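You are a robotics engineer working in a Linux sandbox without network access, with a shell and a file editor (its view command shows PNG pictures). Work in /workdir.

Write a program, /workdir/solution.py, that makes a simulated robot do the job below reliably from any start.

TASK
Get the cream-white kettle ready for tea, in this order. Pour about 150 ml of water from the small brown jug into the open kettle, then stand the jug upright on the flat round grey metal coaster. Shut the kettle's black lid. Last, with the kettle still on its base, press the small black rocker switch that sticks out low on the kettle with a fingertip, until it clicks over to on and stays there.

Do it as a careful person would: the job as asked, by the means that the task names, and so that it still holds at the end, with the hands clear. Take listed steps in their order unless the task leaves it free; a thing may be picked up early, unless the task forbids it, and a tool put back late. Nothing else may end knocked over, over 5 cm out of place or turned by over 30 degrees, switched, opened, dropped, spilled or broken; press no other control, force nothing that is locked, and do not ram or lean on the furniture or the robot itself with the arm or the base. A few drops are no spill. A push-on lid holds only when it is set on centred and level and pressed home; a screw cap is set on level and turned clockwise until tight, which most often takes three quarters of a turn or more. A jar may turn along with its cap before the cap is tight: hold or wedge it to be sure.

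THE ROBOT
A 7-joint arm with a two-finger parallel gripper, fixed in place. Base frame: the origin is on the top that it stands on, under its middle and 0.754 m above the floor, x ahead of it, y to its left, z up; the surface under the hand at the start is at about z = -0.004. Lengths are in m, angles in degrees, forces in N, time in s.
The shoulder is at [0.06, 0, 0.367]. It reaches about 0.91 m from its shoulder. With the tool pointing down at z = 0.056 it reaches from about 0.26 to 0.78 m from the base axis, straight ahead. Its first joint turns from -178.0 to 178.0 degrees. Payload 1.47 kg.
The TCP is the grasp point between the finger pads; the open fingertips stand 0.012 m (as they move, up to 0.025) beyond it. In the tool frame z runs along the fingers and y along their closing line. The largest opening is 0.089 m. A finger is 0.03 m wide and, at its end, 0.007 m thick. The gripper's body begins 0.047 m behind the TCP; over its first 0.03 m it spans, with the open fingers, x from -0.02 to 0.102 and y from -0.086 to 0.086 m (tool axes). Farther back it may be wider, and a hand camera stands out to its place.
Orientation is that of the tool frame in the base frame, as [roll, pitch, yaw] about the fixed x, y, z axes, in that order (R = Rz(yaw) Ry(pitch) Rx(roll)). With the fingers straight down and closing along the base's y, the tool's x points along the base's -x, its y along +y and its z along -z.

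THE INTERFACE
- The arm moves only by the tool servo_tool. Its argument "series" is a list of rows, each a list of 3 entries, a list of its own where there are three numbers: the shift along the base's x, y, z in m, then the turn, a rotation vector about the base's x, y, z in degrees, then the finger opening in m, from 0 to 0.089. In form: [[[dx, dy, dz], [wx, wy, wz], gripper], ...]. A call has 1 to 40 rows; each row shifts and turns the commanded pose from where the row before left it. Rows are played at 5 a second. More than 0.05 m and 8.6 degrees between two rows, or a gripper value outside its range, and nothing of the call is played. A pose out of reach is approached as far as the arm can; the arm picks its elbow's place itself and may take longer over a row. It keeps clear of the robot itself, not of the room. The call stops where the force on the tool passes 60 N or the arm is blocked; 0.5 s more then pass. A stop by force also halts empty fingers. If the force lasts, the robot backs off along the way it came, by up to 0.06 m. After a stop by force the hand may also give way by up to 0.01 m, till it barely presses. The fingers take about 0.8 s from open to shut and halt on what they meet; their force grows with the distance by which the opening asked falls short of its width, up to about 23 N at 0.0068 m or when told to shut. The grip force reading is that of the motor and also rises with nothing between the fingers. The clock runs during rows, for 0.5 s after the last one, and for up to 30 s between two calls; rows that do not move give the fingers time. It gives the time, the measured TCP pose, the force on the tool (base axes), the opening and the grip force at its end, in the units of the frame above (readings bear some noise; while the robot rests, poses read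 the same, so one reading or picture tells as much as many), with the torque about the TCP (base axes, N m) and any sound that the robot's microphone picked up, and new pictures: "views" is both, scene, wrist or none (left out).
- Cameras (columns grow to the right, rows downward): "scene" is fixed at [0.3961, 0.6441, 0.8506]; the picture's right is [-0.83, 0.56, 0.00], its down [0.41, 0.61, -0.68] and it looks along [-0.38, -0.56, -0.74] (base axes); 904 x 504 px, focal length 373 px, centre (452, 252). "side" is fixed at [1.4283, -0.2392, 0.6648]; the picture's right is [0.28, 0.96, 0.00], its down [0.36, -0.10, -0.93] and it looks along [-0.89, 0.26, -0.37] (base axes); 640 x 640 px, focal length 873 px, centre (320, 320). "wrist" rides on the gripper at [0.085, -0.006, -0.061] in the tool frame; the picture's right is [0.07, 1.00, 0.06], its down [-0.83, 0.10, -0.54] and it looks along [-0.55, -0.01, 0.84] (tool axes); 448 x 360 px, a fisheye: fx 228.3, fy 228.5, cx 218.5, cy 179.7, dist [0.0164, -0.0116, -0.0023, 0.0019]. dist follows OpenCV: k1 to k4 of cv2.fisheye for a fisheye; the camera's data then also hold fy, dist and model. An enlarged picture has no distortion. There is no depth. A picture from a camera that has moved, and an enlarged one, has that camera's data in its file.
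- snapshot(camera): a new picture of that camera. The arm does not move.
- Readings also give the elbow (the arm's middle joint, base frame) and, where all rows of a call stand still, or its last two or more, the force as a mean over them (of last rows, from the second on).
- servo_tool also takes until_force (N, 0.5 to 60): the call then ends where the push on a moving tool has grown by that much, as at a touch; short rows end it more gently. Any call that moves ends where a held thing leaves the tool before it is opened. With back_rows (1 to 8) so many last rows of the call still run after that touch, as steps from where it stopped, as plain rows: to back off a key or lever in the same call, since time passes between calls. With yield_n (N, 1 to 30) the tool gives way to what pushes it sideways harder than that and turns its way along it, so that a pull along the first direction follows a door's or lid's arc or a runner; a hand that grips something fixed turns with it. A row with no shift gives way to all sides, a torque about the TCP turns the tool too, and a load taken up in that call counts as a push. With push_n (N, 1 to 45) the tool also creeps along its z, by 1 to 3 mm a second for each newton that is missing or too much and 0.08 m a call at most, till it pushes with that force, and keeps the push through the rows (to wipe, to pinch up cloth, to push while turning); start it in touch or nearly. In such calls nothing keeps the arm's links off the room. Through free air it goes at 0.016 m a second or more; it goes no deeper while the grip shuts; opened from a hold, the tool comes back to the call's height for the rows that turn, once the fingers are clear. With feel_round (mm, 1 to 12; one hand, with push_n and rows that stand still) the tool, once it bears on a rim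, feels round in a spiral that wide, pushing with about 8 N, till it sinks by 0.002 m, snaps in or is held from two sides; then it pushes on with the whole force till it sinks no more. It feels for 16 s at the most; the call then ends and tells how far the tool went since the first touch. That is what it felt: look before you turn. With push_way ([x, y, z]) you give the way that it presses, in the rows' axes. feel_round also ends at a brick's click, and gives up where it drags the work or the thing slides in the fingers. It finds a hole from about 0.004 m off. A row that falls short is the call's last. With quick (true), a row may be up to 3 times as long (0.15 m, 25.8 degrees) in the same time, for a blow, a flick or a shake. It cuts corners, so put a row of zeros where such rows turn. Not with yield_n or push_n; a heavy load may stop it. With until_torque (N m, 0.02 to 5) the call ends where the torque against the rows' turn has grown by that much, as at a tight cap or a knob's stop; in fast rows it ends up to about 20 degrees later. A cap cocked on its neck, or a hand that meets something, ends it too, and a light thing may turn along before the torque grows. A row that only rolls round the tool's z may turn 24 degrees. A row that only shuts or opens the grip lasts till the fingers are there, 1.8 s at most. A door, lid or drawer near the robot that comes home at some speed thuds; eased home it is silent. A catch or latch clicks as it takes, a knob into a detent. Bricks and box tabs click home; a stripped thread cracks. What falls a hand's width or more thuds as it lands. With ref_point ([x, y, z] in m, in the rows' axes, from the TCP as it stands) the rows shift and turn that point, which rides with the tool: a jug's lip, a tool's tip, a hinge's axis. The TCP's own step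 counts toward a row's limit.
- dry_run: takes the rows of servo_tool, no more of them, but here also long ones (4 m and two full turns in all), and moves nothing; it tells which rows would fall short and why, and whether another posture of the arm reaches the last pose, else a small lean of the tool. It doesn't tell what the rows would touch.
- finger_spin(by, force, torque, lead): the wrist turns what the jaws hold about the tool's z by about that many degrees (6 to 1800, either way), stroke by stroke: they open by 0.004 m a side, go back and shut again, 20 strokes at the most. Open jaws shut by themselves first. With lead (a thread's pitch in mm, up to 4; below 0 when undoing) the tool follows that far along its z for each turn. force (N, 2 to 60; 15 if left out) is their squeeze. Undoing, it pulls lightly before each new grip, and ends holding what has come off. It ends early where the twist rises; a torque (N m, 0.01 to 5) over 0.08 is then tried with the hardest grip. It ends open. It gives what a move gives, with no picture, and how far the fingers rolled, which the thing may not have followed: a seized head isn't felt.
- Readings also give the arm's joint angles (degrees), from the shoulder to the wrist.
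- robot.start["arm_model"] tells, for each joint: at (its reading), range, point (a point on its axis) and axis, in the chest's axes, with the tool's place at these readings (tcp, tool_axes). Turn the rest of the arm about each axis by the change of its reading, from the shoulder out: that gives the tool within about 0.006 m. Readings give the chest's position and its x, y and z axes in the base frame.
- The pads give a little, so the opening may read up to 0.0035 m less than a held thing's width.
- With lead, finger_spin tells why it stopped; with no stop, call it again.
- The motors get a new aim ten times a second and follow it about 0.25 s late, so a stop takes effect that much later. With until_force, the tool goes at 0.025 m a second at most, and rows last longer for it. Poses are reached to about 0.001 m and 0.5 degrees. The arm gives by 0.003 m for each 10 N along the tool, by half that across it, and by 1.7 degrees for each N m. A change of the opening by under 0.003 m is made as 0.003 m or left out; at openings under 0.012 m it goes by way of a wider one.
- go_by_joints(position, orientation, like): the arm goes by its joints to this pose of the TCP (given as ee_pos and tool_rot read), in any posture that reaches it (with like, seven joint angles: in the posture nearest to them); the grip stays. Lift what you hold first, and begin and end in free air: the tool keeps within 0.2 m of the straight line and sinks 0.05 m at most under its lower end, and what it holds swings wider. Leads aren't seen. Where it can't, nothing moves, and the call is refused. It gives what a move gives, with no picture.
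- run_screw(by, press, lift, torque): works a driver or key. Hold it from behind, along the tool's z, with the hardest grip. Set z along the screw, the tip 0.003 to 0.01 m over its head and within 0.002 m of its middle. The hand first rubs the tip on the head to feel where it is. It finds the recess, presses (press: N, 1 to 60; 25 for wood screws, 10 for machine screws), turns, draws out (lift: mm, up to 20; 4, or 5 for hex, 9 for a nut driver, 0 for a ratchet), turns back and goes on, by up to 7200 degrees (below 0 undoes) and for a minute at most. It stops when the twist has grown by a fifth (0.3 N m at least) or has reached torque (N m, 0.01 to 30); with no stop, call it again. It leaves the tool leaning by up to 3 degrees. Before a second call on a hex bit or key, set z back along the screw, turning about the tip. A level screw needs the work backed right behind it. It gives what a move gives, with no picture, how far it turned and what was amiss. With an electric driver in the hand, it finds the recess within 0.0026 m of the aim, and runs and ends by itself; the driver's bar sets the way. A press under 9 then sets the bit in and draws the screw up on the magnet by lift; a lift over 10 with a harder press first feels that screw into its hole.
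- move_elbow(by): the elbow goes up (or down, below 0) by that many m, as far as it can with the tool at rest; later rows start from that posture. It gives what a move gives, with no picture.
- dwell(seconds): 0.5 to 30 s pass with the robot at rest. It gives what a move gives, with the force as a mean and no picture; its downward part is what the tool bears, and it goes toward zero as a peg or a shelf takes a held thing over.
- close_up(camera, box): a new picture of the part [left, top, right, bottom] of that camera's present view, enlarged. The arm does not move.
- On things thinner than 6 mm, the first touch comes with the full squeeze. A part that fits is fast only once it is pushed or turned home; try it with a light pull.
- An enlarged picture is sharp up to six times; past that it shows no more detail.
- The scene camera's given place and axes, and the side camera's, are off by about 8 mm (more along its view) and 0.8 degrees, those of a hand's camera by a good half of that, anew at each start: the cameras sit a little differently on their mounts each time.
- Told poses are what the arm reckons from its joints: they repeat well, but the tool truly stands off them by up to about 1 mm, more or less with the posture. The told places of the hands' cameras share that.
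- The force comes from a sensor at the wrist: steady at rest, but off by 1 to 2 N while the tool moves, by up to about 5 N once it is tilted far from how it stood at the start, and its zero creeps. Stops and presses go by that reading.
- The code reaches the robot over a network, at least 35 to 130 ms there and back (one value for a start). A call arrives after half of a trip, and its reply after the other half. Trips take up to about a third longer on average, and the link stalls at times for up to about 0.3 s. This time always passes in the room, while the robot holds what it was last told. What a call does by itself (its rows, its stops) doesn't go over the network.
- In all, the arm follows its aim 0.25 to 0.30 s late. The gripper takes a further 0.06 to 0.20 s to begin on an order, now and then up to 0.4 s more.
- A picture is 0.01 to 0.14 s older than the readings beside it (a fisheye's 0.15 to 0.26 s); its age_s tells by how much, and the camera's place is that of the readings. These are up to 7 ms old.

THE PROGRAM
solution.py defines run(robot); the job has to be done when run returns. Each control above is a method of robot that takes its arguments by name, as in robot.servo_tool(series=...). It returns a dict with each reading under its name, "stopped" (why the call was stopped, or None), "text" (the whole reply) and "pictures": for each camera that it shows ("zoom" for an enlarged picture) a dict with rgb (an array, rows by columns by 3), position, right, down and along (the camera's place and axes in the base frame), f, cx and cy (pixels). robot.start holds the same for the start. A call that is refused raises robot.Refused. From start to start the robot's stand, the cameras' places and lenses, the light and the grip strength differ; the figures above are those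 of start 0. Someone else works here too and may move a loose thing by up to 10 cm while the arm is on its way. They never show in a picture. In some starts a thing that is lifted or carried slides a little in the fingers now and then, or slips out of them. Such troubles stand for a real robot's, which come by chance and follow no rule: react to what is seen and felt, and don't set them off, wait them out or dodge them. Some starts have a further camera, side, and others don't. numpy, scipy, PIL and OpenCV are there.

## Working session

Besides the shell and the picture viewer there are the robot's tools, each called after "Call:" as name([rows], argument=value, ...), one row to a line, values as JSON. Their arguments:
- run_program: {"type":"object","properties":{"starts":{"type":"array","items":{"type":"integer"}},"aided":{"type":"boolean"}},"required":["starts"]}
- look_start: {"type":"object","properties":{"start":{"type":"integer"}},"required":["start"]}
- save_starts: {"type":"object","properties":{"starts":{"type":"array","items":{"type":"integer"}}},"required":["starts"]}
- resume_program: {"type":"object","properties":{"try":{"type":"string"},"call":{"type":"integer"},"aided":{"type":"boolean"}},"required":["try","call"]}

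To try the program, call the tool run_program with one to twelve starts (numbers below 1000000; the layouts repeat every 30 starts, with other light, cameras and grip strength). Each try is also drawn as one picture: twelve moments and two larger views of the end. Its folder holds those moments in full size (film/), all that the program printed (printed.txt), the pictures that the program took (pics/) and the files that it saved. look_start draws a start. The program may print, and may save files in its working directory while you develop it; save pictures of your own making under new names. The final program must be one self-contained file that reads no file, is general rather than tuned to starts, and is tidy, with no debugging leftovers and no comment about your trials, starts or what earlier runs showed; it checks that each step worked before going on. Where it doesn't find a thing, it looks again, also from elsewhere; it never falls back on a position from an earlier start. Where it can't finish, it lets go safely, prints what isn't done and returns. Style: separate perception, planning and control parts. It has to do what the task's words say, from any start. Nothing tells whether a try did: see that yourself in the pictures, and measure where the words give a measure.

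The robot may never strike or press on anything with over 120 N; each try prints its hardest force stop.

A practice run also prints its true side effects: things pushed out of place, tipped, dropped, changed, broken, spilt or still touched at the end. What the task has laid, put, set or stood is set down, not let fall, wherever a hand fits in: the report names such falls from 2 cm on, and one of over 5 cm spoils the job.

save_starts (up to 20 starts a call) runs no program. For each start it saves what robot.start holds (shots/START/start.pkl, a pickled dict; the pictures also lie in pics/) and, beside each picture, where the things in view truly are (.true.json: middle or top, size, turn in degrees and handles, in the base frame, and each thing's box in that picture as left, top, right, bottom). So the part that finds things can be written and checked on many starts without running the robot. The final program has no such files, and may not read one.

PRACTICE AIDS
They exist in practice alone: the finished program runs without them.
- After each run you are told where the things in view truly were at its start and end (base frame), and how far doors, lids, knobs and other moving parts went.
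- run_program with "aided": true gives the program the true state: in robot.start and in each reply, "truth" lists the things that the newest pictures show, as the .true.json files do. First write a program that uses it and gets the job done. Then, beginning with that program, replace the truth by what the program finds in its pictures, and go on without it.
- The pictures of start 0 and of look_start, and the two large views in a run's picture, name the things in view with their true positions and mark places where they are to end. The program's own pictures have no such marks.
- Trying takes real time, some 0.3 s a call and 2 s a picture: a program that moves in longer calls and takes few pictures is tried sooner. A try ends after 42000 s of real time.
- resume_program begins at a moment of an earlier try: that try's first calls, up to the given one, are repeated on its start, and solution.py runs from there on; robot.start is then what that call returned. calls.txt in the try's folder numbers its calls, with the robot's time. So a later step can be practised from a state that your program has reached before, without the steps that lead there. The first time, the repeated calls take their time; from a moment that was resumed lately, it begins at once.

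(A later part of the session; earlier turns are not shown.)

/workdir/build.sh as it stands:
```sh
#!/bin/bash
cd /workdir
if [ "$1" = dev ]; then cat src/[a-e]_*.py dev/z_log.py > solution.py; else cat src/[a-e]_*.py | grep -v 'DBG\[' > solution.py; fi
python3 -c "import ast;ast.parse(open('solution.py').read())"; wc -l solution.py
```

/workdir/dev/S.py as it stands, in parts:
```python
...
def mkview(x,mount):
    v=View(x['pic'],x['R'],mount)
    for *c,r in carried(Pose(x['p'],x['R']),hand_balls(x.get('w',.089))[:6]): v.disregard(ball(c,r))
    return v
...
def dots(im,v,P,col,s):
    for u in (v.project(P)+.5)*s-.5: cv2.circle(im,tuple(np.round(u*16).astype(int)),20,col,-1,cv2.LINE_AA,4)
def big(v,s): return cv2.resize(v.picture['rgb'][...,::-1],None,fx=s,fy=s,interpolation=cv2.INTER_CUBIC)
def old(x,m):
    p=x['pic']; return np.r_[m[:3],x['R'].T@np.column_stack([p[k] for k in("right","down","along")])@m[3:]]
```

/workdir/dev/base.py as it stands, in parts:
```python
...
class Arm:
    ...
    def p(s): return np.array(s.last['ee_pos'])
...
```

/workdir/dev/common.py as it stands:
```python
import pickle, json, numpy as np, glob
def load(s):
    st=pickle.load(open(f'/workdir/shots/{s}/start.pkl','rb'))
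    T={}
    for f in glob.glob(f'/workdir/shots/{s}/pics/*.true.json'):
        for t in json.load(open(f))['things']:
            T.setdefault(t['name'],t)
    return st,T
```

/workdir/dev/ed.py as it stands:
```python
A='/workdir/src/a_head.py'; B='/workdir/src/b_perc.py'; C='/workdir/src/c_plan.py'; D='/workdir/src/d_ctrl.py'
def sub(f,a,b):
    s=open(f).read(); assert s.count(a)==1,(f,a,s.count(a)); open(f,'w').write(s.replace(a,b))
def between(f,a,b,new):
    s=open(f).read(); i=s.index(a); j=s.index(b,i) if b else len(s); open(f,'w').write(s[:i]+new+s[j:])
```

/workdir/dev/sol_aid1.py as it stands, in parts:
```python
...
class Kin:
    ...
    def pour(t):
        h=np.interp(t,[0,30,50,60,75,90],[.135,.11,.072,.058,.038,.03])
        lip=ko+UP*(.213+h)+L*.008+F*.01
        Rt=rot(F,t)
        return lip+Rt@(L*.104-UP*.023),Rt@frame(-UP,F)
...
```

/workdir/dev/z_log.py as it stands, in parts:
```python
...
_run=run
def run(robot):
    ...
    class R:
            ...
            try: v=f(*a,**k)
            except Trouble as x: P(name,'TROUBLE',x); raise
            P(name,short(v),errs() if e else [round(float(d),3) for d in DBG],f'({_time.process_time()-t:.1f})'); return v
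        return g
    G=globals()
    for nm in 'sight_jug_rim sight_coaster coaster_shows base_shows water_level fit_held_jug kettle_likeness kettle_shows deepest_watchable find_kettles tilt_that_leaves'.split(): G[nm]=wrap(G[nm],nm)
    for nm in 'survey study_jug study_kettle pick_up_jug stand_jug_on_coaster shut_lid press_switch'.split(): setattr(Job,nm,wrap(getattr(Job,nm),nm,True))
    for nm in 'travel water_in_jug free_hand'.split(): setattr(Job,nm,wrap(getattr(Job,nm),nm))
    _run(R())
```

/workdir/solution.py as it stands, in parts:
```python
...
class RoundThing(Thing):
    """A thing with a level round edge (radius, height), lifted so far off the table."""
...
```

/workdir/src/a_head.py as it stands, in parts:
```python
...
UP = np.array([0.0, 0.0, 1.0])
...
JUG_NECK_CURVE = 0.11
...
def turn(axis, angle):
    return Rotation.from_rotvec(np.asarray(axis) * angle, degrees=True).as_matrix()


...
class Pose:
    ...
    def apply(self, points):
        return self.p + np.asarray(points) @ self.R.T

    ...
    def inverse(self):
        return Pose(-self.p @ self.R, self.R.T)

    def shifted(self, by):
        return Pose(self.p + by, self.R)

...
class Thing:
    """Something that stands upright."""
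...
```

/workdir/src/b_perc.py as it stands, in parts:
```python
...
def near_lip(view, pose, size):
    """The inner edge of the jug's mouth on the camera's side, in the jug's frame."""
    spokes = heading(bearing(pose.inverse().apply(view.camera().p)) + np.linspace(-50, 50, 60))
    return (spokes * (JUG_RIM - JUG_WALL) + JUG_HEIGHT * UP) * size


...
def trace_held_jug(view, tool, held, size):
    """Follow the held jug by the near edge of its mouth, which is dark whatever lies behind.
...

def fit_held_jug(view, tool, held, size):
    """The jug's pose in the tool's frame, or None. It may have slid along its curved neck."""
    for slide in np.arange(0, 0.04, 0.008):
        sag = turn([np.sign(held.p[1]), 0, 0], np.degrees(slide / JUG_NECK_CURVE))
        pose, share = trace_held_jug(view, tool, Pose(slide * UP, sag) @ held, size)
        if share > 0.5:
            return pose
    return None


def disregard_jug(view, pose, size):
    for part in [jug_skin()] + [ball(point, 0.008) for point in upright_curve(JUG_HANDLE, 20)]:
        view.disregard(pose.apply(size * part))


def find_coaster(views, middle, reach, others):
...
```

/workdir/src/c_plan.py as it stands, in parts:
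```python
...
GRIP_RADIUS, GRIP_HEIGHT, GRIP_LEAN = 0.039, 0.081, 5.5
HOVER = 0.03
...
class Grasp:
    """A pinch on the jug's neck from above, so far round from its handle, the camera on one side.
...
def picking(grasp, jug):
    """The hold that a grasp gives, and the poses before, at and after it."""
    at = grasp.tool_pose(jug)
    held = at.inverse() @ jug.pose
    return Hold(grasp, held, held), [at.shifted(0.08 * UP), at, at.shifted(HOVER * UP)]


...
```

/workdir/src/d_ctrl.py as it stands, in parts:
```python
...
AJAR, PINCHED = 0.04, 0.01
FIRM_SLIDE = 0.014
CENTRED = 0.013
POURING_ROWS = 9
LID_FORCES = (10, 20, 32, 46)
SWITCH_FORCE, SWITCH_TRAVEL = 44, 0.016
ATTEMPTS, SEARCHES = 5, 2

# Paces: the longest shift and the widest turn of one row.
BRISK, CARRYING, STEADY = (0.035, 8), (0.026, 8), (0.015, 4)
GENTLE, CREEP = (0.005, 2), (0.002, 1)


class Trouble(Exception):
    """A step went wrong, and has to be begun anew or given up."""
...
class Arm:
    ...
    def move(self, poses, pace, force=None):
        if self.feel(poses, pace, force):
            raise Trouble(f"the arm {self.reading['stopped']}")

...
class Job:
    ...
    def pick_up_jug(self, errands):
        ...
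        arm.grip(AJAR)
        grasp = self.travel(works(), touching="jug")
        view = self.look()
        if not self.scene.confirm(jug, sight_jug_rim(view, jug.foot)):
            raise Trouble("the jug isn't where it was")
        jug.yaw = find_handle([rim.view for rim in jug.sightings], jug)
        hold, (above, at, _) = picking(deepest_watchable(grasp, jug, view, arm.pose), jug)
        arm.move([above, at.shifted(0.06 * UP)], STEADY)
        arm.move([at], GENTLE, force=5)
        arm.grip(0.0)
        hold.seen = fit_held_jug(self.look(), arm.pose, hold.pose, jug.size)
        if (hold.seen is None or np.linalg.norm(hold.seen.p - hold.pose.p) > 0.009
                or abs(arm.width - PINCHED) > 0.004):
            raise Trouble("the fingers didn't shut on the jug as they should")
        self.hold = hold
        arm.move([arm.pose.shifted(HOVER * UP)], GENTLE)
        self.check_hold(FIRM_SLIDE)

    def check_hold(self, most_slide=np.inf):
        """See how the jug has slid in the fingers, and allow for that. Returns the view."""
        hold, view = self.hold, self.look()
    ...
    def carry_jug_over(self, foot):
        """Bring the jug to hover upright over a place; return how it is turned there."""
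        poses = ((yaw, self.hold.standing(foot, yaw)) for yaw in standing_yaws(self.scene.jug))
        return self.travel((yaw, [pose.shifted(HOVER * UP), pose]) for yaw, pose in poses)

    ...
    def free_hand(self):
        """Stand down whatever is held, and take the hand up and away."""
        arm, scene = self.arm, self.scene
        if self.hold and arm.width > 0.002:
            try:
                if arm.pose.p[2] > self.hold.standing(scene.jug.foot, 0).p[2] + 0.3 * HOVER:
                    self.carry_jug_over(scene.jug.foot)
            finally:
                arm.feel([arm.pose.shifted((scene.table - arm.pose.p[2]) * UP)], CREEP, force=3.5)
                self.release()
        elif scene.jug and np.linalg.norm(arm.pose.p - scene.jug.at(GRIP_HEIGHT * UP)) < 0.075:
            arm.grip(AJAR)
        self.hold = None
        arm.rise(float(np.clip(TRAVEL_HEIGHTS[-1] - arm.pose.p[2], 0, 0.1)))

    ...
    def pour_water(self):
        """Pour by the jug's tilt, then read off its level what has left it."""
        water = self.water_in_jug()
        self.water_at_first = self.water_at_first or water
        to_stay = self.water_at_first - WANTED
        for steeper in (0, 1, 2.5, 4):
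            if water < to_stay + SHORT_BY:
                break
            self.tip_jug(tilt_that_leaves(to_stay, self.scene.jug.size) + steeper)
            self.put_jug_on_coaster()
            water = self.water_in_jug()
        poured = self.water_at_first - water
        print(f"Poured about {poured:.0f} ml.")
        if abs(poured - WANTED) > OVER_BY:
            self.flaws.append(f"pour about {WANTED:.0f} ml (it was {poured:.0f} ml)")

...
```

View /workdir/runs/013_start108/film.png

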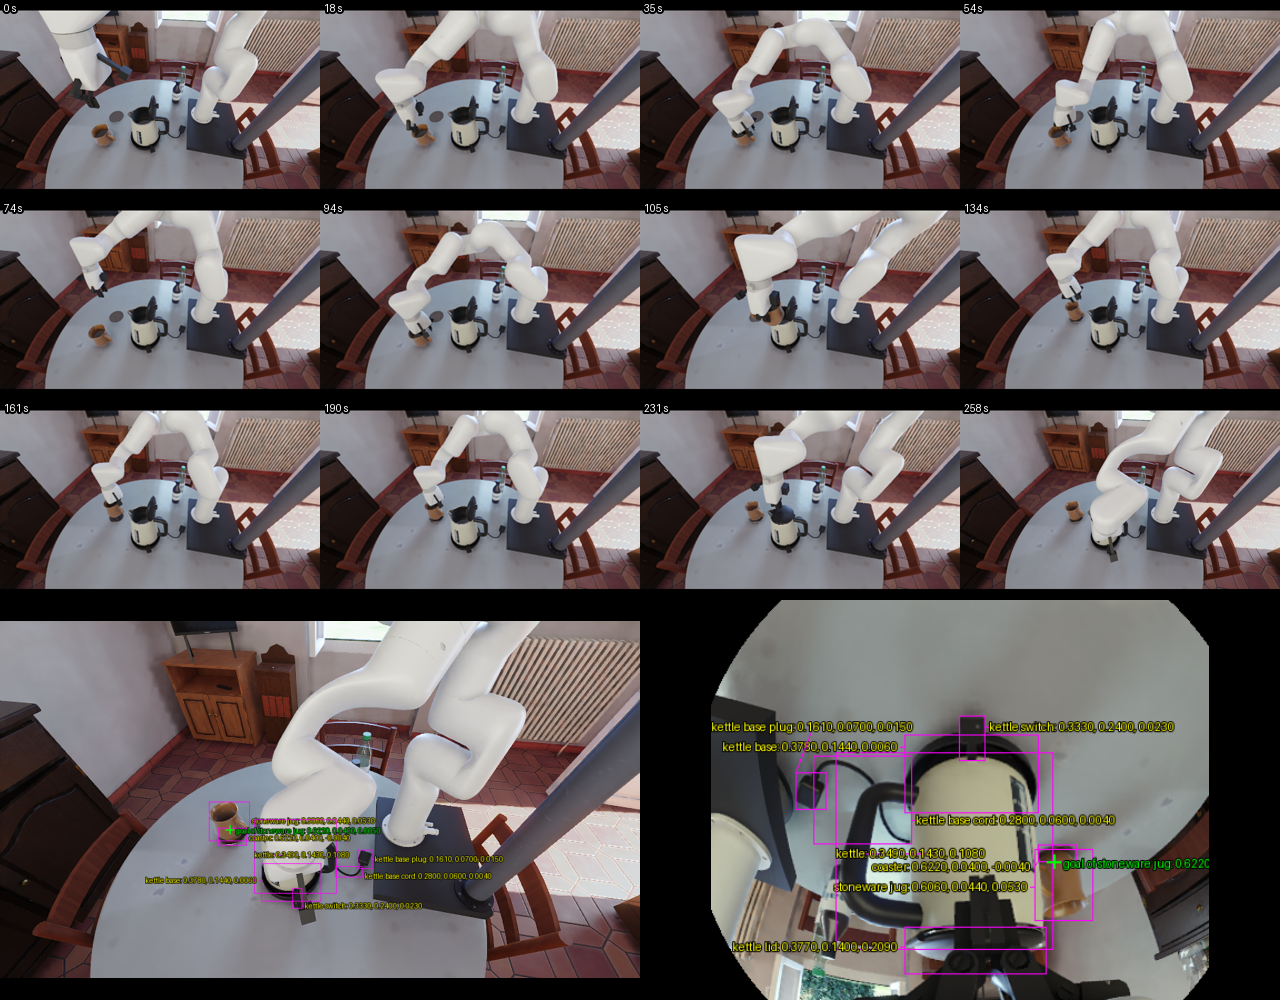

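```bash
cd /workdir/dev; grep -E 'water_in_jug|tilt_that' ../runs/013_start108/dev.txt | cut -c1-60; cat > r8.py <<'E'
from S import *
ims=[]
for n in('07','08','09','10'):
    x=pickle.load(open(glob.glob(f'../runs/013_start108/{n}_*.pkl')[0],'rb')); v=mkview(x,x['mount']); tool=Pose(x['p'],x['R']); im=big(v,2)
    held=picking(Grasp(60,-1),Thing(np.zeros(3)))[0].pose
    if n!='10':
      for slide,col in zip(np.arange(0,.04,.008),[(0,255,0),(255,0,0),(0,0,255),(255,255,0),(0,255,255)]):
        sag=turn([np.sign(held.p[1]),0,0],np.degrees(slide/JUG_NECK_CURVE)); h,sh=trace_held_jug(v,tool,Pose(slide*UP,sag)@held,.994); print(n,sh,h.p*1e3,h.inverse().p*1e3)
        dots(im,v,(tool@h).apply(near_lip(v,tool@h,.994))[::2],col,2)
    ims.append(im)
cv2.imwrite('v.png',np.vstack([np.hstack(ims[:2]),np.hstack(ims[2:])]))
E
python3 r8.py
```

```text
  26.0 water_in_jug 241.9547 [0.049, 0.378, 0.04] (0.1)
  26.0 tilt_that_leaves 75.5686 [] (0.0)
  85.9 water_in_jug 240.2936 [0.049, 0.377, 0.034] (0.1)
  85.9 tilt_that_leaves 75.5442 [] (0.0)
 147.3 water_in_jug 122.9375 [0.029, 0.32, 0.03] (0.1)
 147.3 tilt_that_leaves 75.5231 [] (0.0)
 208.5 water_in_jug 67.4998 [0.02, 0.329, 0.014] (0.1)
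07 1.0 [-0.  48.  75.9] [19.5 33.8 80.9]
07 1.0 [-0.  46.7 76.1] [19.2 33.2 80.6]
07 0.06666666666666667 [-0.  48.2 95.8] [19.8 34.3 99.7]
07 0.016666666666666666 [ -0.  -25.5  99.2] [18.6 32.2 95.5]
07 0.03333333333333333 [ -0.  -28.3  97.1] [17.3 30.  95. ]
08 0.5 [-0.  20.  73.4] [18.8 32.6 66. ]
08 0.18333333333333332 [-0.   9.1 94.1] [19.1 33.1 86.4]
08 0.9166666666666666 [ -0.   43.  108.2] [ 20.   34.6 109.3]
08 0.9 [ -0.   49.5 107.8] [ 20.8  36.  111.1]
08 0.8666666666666667 [ -0.   65.2 105.5] [ 22.3  38.7 115.8]
09 0.4666666666666667 [-0.  25.5 85.2] [19.4 33.6 80. ]
09 0.38333333333333336 [-0.  35.8 82.9] [19.5 33.9 81.4]
09 0.13333333333333333 [-0.  40.5 91.1] [19.9 34.4 91.4]
09 0.8666666666666667 [ -0.   26.9 123.9] [ 22.3  38.6 118.7]
09 0.8333333333333334 [ -0.   36.2 125. ] [ 23.2  40.1 121.6]
```

View /workdir/dev/v.png

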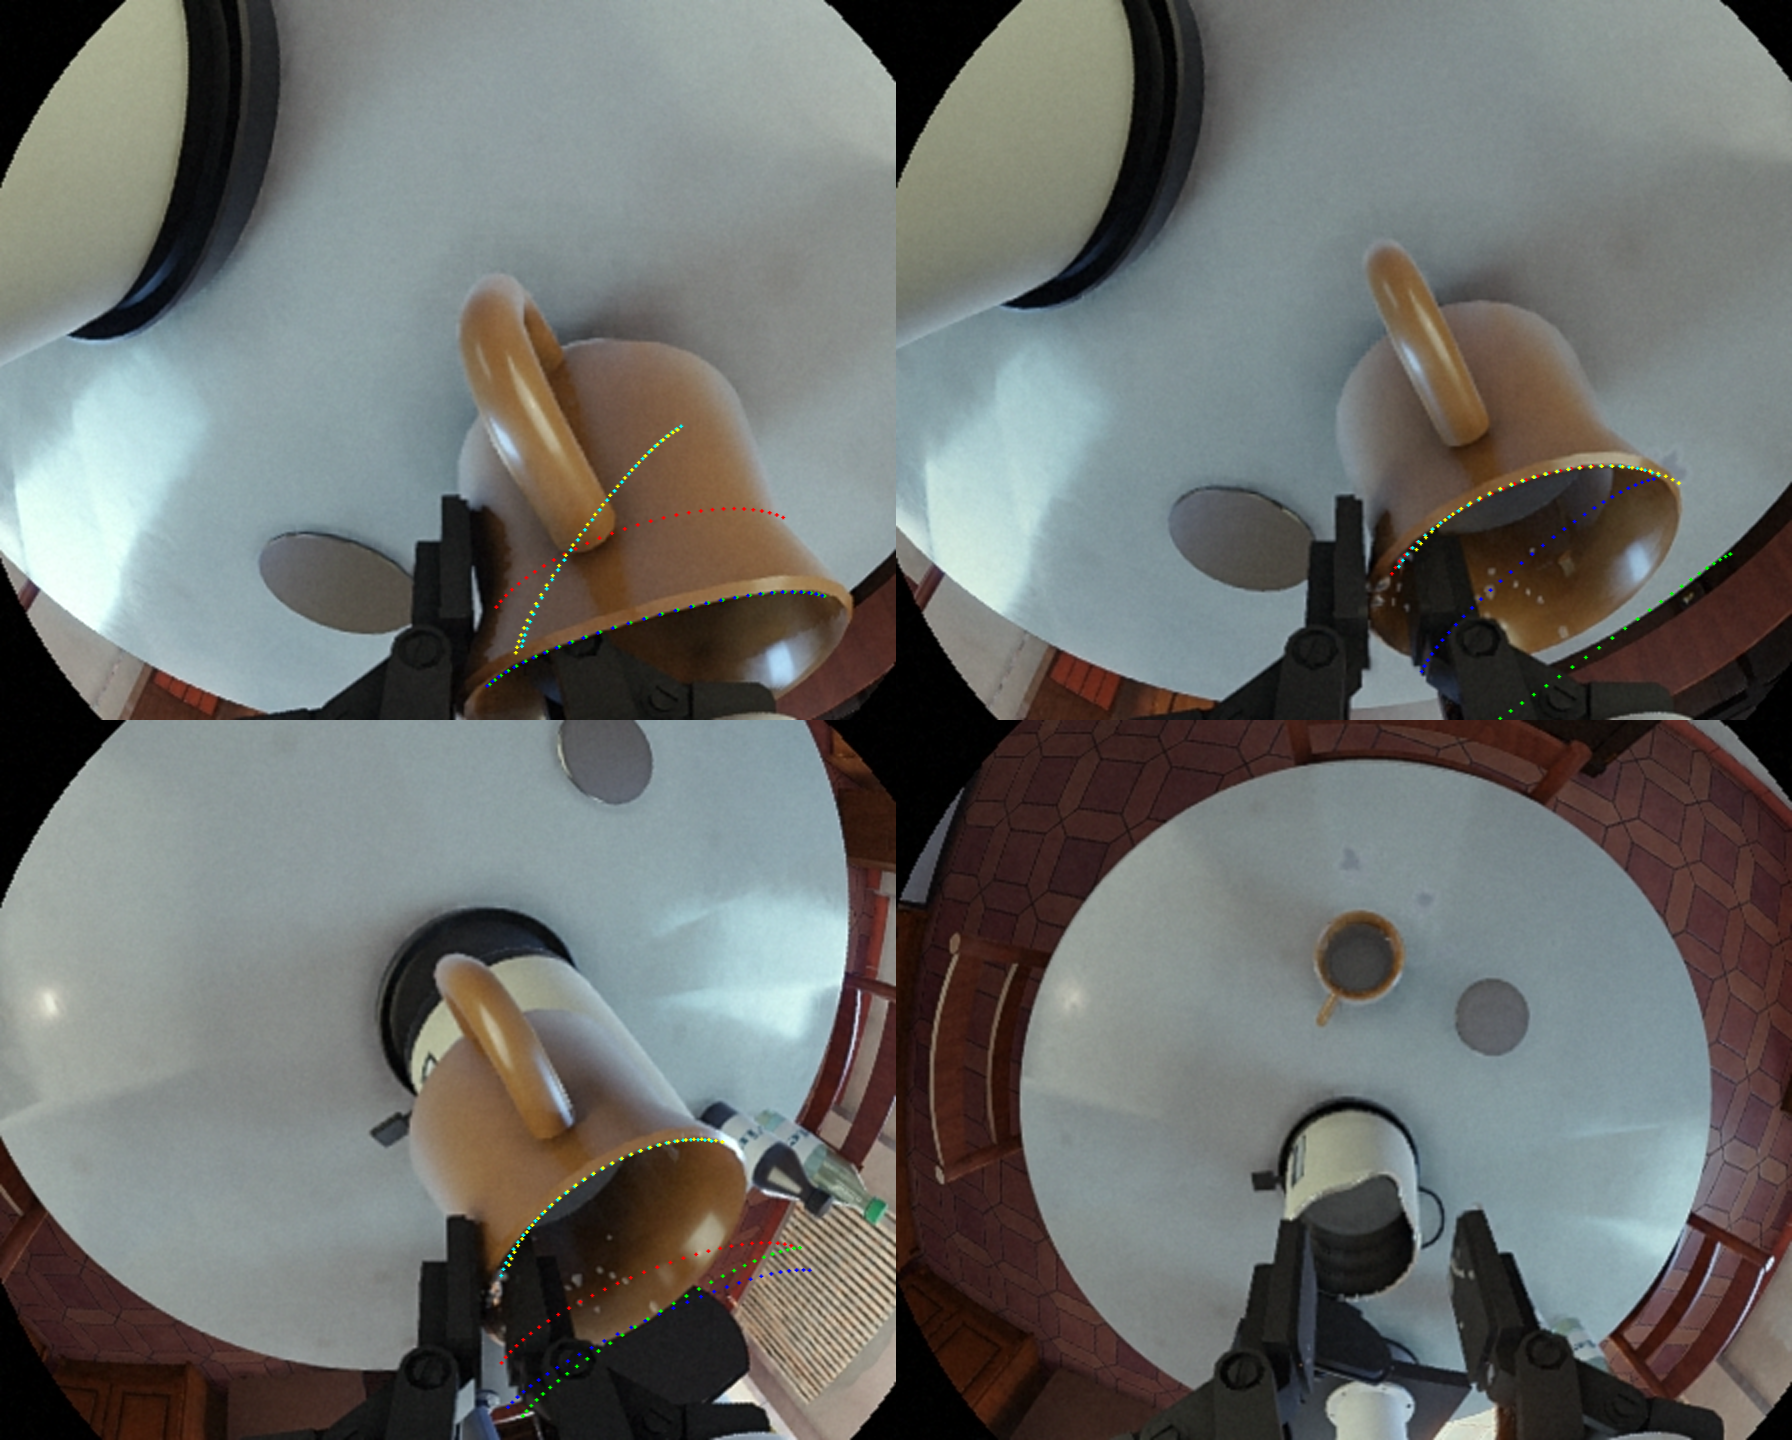

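```bash
cd /workdir/dev; for d in ../runs/01[23]*; do echo -n "${d:8} "; grep -h -E 'fit_held_jug \[' $d/dev.txt | sed -E 's/.*fit_held_jug \[([^]]*)\].*/\1/' | awk '{printf "%s ", $3}'; grep -h Poured $d/printed.txt; done; cat > r9.py <<'E'
from S import *
ims=[]
for s,a,b in(('013_start108','19','21'),('013_start108','28','32'),('012_start61','07','09'),('012_start58','08','12')):
    I=[]
    for n in(a,b):
        x=pickle.load(open(glob.glob(f'../runs/{s}/{n}_*.pkl')[0],'rb')); v=mkview(x,x['mount']); I.append(big(v,2))
    e=cv2.Canny(cv2.GaussianBlur(I[0],(0,0),1.5),25,50); im=I[1].copy(); im[e>0]=(0,255,0); ims.append(im)
cv2.imwrite('v.png',np.vstack([np.hstack(ims[:2]),np.hstack(ims[2:])]))
E
python3 r9.py
```

```text
012_start41 74.2 74.5 74.6 74.3 74.2 74.7 Poured about 167 ml.
012_start43 74.9 75.4 75. 74.4 74.8 75.6 Poured about 159 ml.
012_start45 74.6 74.9 75.1 75.2 75.1 74.8 Poured about 159 ml.
012_start47 75.6 75.8 75.7 75.7 76. 75.7 Poured about 170 ml.
012_start49 76.5 76.5 76.8 76.6 76.8 76.4 Poured about 166 ml.
012_start51 75. 75.1 74.5 75.1 74.4 74.6 Poured about 168 ml.
012_start53 75.4 75.5 75.7 75.1 75.6 75.6 Poured about 155 ml.
012_start56 74.2 79.3 80. 80. 79.8 79.1 Poured about 160 ml.
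012_start58 75.4 75.1 75.3 75.6 79. 79.1 Poured about 159 ml.
012_start61 75. 80.4 93.1 93.1 93.4 113.3 Poured about 164 ml.
012_start63 75.8 75.4 75.6 75.8 76. 77.3 Poured about 167 ml.
012_start66 74.9 75.1 74.9 74.4 74.6 74.6 Poured about 168 ml.
013_start100 75.4 75.4 75.4 75.1 75. 75.1 Poured about 150 ml.
013_start106 75.8 75.4 75.5 75.6 75.6 75.5 Poured about 150 ml.
013_start108 76. 73.2 75.7 75.1 75.4 75.3 73.2 74. 76.2 76.4 79.4 79.2 79.7 79.3 Poured about 174 ml.
013_start110 75.7 75.4 75.1 75.1 75. 75.5 Poured about 149 ml.
013_start112 74.8 75.3 74.9 75.1 75.3 75.1 Poured about 147 ml.
013_start115 75.9 75.8 84.9 86.2 85.8 98.1 Poured about 152 ml.
013_start117 74.3 74.2 73.8 74.1 73.9 74.2 Poured about 151 ml.
013_start119 76.6 76.5 76.8 76.8 76.7 76.7 Poured about 153 ml.
013_start92 74.6 74.9 75. 74.8 74.6 75.1 Poured about 151 ml.
013_start94 74.9 74.8 74.3 74.6 74.6 74.6 Poured about 149 ml.
013_start97 75.3 75.6 75.3 75.5 75.5 75.7 Poured about 143 ml.
013_start98 74.5 74.3 74.4 74.9 74.6 73.3 Poured about 146 ml.
```

View /workdir/dev/v.png

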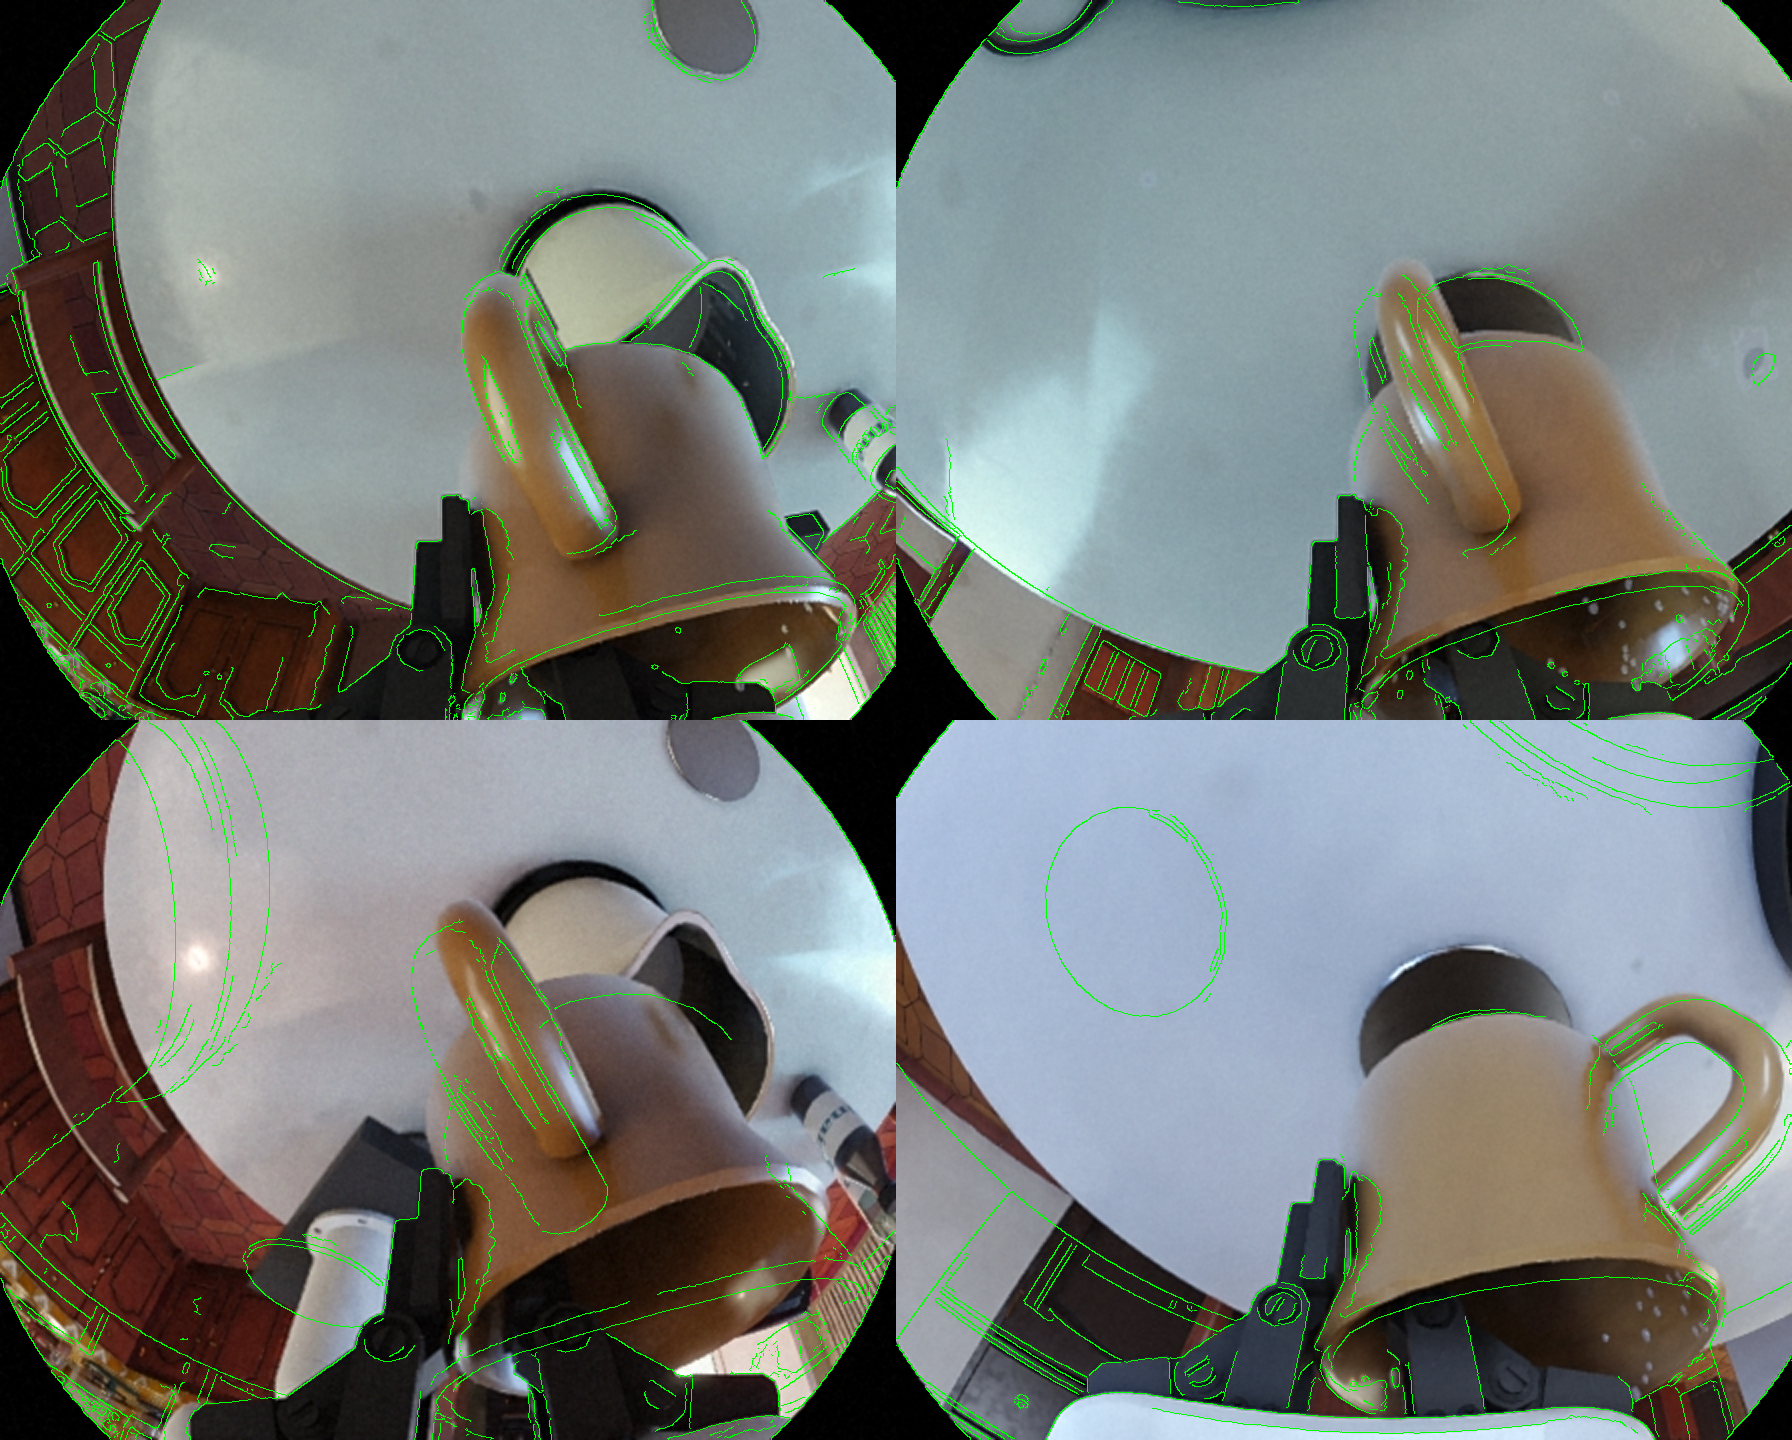

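```bash
cd /workdir/dev; cat > e4.py <<'E'
from ed import *
between(B,"def fit_held_jug(","def disregard_jug",'''def fit_held_jug(view, tool, held, size):
    """The jug's pose in the tool's frame, or None. It may have slid down, along its curved neck.

    A longer slide is believed only where it fits clearly better than a shorter one.
    """
    best, share_to_beat = None, 0.6
    for slide in np.arange(0, 0.04, 0.008):
        sag = turn([np.sign(held.p[1]), 0, 0], np.degrees(slide / JUG_NECK_CURVE))
        pose, share = trace_held_jug(view, tool, Pose(slide * UP, sag) @ held, size)
        if share > share_to_beat and pose.inverse().p[2] > held.inverse().p[2] - 0.007:
            best, share_to_beat = pose, share + 0.1
    return best


''')
sub(D,'''        self.hold = hold
        arm.move([arm.pose.shifted(HOVER * UP)], GENTLE)
        self.check_hold(FIRM_SLIDE)
''','''        self.hold = hold
        arm.move([arm.pose.shifted(HOVER * UP)], GENTLE)
        self.check_hold(FIRM_SLIDE)
        if unloaded - arm.upward_force < LEAST_WEIGHT:
            raise Trouble("the hand doesn't bear the jug")
''')
sub(D,'''        arm.move([at], GENTLE, force=5)
''','''        arm.move([at], GENTLE, force=5)
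        unloaded = arm.upward_force
''')
sub(D,"FIRM_SLIDE = 0.014\n","FIRM_SLIDE, LEAST_WEIGHT = 0.014, 1.5\n")
sub(D,"self.carry_jug_over(scene.jug.foot)","self.carry_jug_over(scene.jug.foot + HOVER * UP)")
sub(D,"for steeper in (0, 1, 2.5, 4):","for steeper in EXTRA_TILTS:")
sub(D,"POURING_ROWS = 9\n","")
sub(D,"ATTEMPTS, SEARCHES = 5, 2\n",'''ATTEMPTS, SEARCHES = 5, 2

# A little water runs off sooner than much, so the first topping up is less steep than the pour.
EXTRA_TILTS = (0, -1.2, 1, 3)
POURING_ROWS = 9
''')
E
python3 e4.py; cat > r10.py <<'E'
from S import *
import re
for d in sorted(glob.glob('../runs/01[123]*')):
    o=[]; first=False
    for l in open(d+'/dev.txt'):
        m=re.search(r'travel Grasp\(angle=(-?\d+), side=(-?\d)',l)
        if m: held=picking(Grasp(int(m[1]),int(m[2])),Thing(np.zeros(3)))[0].pose; o.append('|')
        m=re.search(r'pic (\d+) ',l)
        if m: n=int(m[1])
        if 'fit_held_jug' in l:
            x=pickle.load(open(glob.glob(f'{d}/{n:02d}_*.pkl')[0],'rb')); v=mkview(x,old(x,x['mount']) if '011' in d else x['mount'])
            p=fit_held_jug(v,Pose(x['p'],x['R']),held,.995)
            if p is None: o.append('None')
            else: held=p; o.append('%.0f/%.0f'%((p.inverse().p[2]-GRIP_HEIGHT)*1e3,np.degrees(np.arcsin(p.R[1,2]))))
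    print(d[8:],*o)
E
python3 r10.py; grep -h dwell ../runs/01[23]*/dev.txt | awk '{print $5}' | tr -d '],' | sort -n | sed -n '1p;$p;150,160p' | tr '\n' ' '
```

```text
011_start1 | -2/-7 -1/-7 -2/-8 | -1/-6 -0/-7 -1/-7 -1/-7 -1/-7 -1/-7 | -1/-7 -1/-7 -2/-8
011_start11 | -1/-7 -2/-6 -1/-7 -1/-7 -1/-7 -1/-6 | -1/-6 -1/-7 -1/-6 -1/-7 -1/-6 -1/-6 | -1/-6 -1/-6 -1/-6
011_start12 | -1/-5 -1/-5 6/-1 6/-1 6/-1 6/-1 | -2/-6 -2/-6 -2/-6
011_start13 | -0/-7 -1/-7 -3/-8 -3/-9 -3/-9 -3/-9 | -0/-7 -1/-7 -0/-7
011_start19 | -1/-6 -1/-6 -2/-6 -2/-7 -2/-6 -2/-6 | -1/-7 -1/-7 -1/-7
011_start2 | -0/-6 -0/-6 -0/-6 -0/-6 -0/-6 -1/-6 | -0/-7 -1/-6 -0/-6
011_start21 | -1/-7 -1/-7 -1/-7 | -1/-6 -1/-7 -1/-7 -1/-7 -1/-7 -1/-7 | -0/-6 -0/-6 -0/-6
011_start28 | 0/-7 0/-7 0/-7 0/-6 0/-7 -0/-7 | 0/-7 0/-7 0/-7
011_start3 | -1/-7 -1/-7 -1/-8 | 1/-6 1/-6
011_start30 | -0/-6 -1/-6 7/-2 7/-3 7/-3 7/-2 | -1/-6 -2/-6 -1/-6 -2/-6 -1/-6 -1/-7 | -1/-6 -0/-6 -1/-6
011_start4 | -1/-6 -2/-6 -1/-6 -1/-6 -1/-6 -1/-6 | -1/-6 -1/-6 -1/-6
011_start5 | -1/-7 -1/-7 -2/-7 -2/-7 -2/-7 -2/-7 | -1/-6 -1/-6 -1/-7
012_start41 | -2/-6 -2/-6 -2/-6 -2/-6 -2/-6 -2/-6
012_start43 | -1/-6 -1/-6 -1/-6 -1/-7 -1/-6 -0/-6
012_start45 | -1/-6 -1/-6 -1/-6 -1/-6 -1/-6 -1/-6
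012_start47 | -1/-6 -1/-6 -1/-6 -1/-6 -1/-6 -1/-6
012_start49 | -0/-6 -0/-6 -0/-6 -0/-6 0/-6 -0/-6
012_start51 | -1/-6 -1/-6 -1/-6 -1/-7 -1/-7 -1/-7
012_start53 | -1/-6 -1/-6 -0/-6 -1/-6 -1/-6 -1/-6
012_start56 | -1/-7 3/-5 3/-5 3/-5 3/-5 3/-6
012_start58 | -1/-6 -1/-6 -1/-6 -1/-6 2/-5 2/-5
012_start61 | -1/-6 3/-4 12/0 13/-0 13/-0 28/8
012_start63 | -1/-6 -1/-6 -1/-6 -1/-6 -0/-6 1/-6
012_start66 | -1/-7 -1/-7 -1/-7 -1/-7 -1/-6 -1/-7
013_start100 | -1/-6 -1/-6 -1/-6 -1/-6 -1/-6 -1/-6
013_start106 | -1/-6 -1/-7 -1/-6 -1/-6 -1/-6 -1/-6
013_start108 | 0/-7 28/-1 33/15 | -0/-6 -1/-6 -0/-7 -0/-7 -2/-7 -1/-7 | -0/-6 0/-6 2/-5 2/-6 3/-5 2/-5
013_start110 | -1/-6 -1/-6 -1/-6 -1/-6 -1/-6 -1/-6
013_start112 | -1/-7 -1/-6 -1/-6 -1/-6 -1/-6 -1/-6
013_start115 | -0/-6 -1/-6 6/-3 7/-3 7/-3 15/3
013_start117 | -2/-7 -2/-7 -2/-7 -2/-7 -2/-7 -2/-7
013_start119 | -0/-6 -0/-6 -0/-6 0/-6 0/-6 -0/-6
013_start92 | -1/-7 -1/-6 -1/-6 -1/-6 -2/-6 -1/-6
013_start94 | -1/-6 -1/-6 -2/-6 -2/-6 -1/-6 -2/-6
013_start97 | -1/-6 -0/-7 -1/-7 -1/-6 -1/-6 -0/-6
013_start98 | -1/-7 -1/-7 -1/-7 -1/-7 -1/-7 -2/-7
-10.5 2.8 
```

```bash
cd /workdir; grep -h dwell runs/01[123]*/dev.txt | awk '{print $5}' | tr -d '],' | sort -g | tail -8 | tr '\n' ' '; cp dev/z_log.py dev/z_log_plain.py; head -3 runs/013_start108/calls.txt; python3 - <<'E'
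import pickle,glob
for f in sorted(glob.glob('/workdir/runs/013*/start.pk')):
    s=pickle.load(open(f,'rb')); print(f[14:26],s['ee_pos'])
E
```

```text
-2.6 -2.5 -2.5 -2.4 -2.4 -2.3 -2.2 2.8 1 0.4 s dry_run
2 5.4 s servo_tool
3 6.4 s dwell
013_start100 [0.3865, 0.0621, 0.4484]
013_start106 [0.3612, 0.0511, 0.5383]
013_start108 [0.451, 0.2522, 0.4417]
013_start110 [0.0973, 0.3918, 0.5198]
013_start112 [0.3786, 0.266, 0.5311]
013_start115 [0.3204, -0.0073, 0.5499]
013_start117 [0.3799, 0.0997, 0.4533]
013_start119 [0.1918, 0.3106, 0.4725]
013_start92/ [0.3156, -0.3752, 0.4616]
013_start94/ [0.454, 0.0894, 0.5338]
013_start97/ [0.2342, 0.4054, 0.4418]
013_start98/ [0.3124, -0.0713, 0.5303]
```

```bash
cd /workdir; sed -i 's/LEAST_WEIGHT = 0.014, 1.5/LEAST_WEIGHT = 0.014, 1.0/' src/d_ctrl.py; python3 - <<'E'
s=open('dev/z_log_plain.py').read()
inj='''    mode={.3865:'A',.3612:'B',.0973:'C',.3786:'DK',.3799:'F',.3156:'AF',.3204:'C'}.get(robot.start['ee_pos'][0],''); print('injected faults:',mode or 'none')
    def once(obj,nm,before):
        f=getattr(obj,nm); done=[]
        def h(job,*a,**k):
            if not done: done.append(1); a=before(job,*a) or a
            return f(job,*a,**k)
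        setattr(obj,nm,h)
    def a_(job): c=job.scene.coaster; job.scene.coaster=RoundThing(c.foot+[.0,-.045,0],edge=c.edge)
    def b_(job,e): j=job.scene.jug; job.scene.jug=RoundThing(j.foot+[.02,.04,0],j.yaw)
    def k_(job): k=job.scene.kettle; job.scene.kettle=Thing(k.foot+[0,.05,0],k.yaw)
    def f_(job): raise Trouble('injected')
    if 'A' in mode: once(Job,'put_jug_on_coaster',a_)
    if 'B' in mode: once(Job,'pick_up_jug',b_)
    if 'K' in mode: once(Job,'pour_water',k_)
    if 'C' in mode: once(Job,'tip_jug',lambda job,t:(t-6,))
    if 'D' in mode: G['lip_in_sight']=lambda v,t,h,s:h.inverse().p[2]>.0865
    if 'F' in mode: once(Job,'press_switch',f_)
    _run(R())
'''
open('dev/z_log.py','w').write(s.replace("    _run(R())\n",inj))
E
./build.sh dev; cp dev/z_log_plain.py dev/z_log.py; tail -5 solution.py
```

```text
1555 solution.py
    if 'K' in mode: once(Job,'pour_water',k_)
    if 'C' in mode: once(Job,'tip_jug',lambda job,t:(t-6,))
    if 'D' in mode: G['lip_in_sight']=lambda v,t,h,s:h.inverse().p[2]>.0865
    if 'F' in mode: once(Job,'press_switch',f_)
    _run(R())
```

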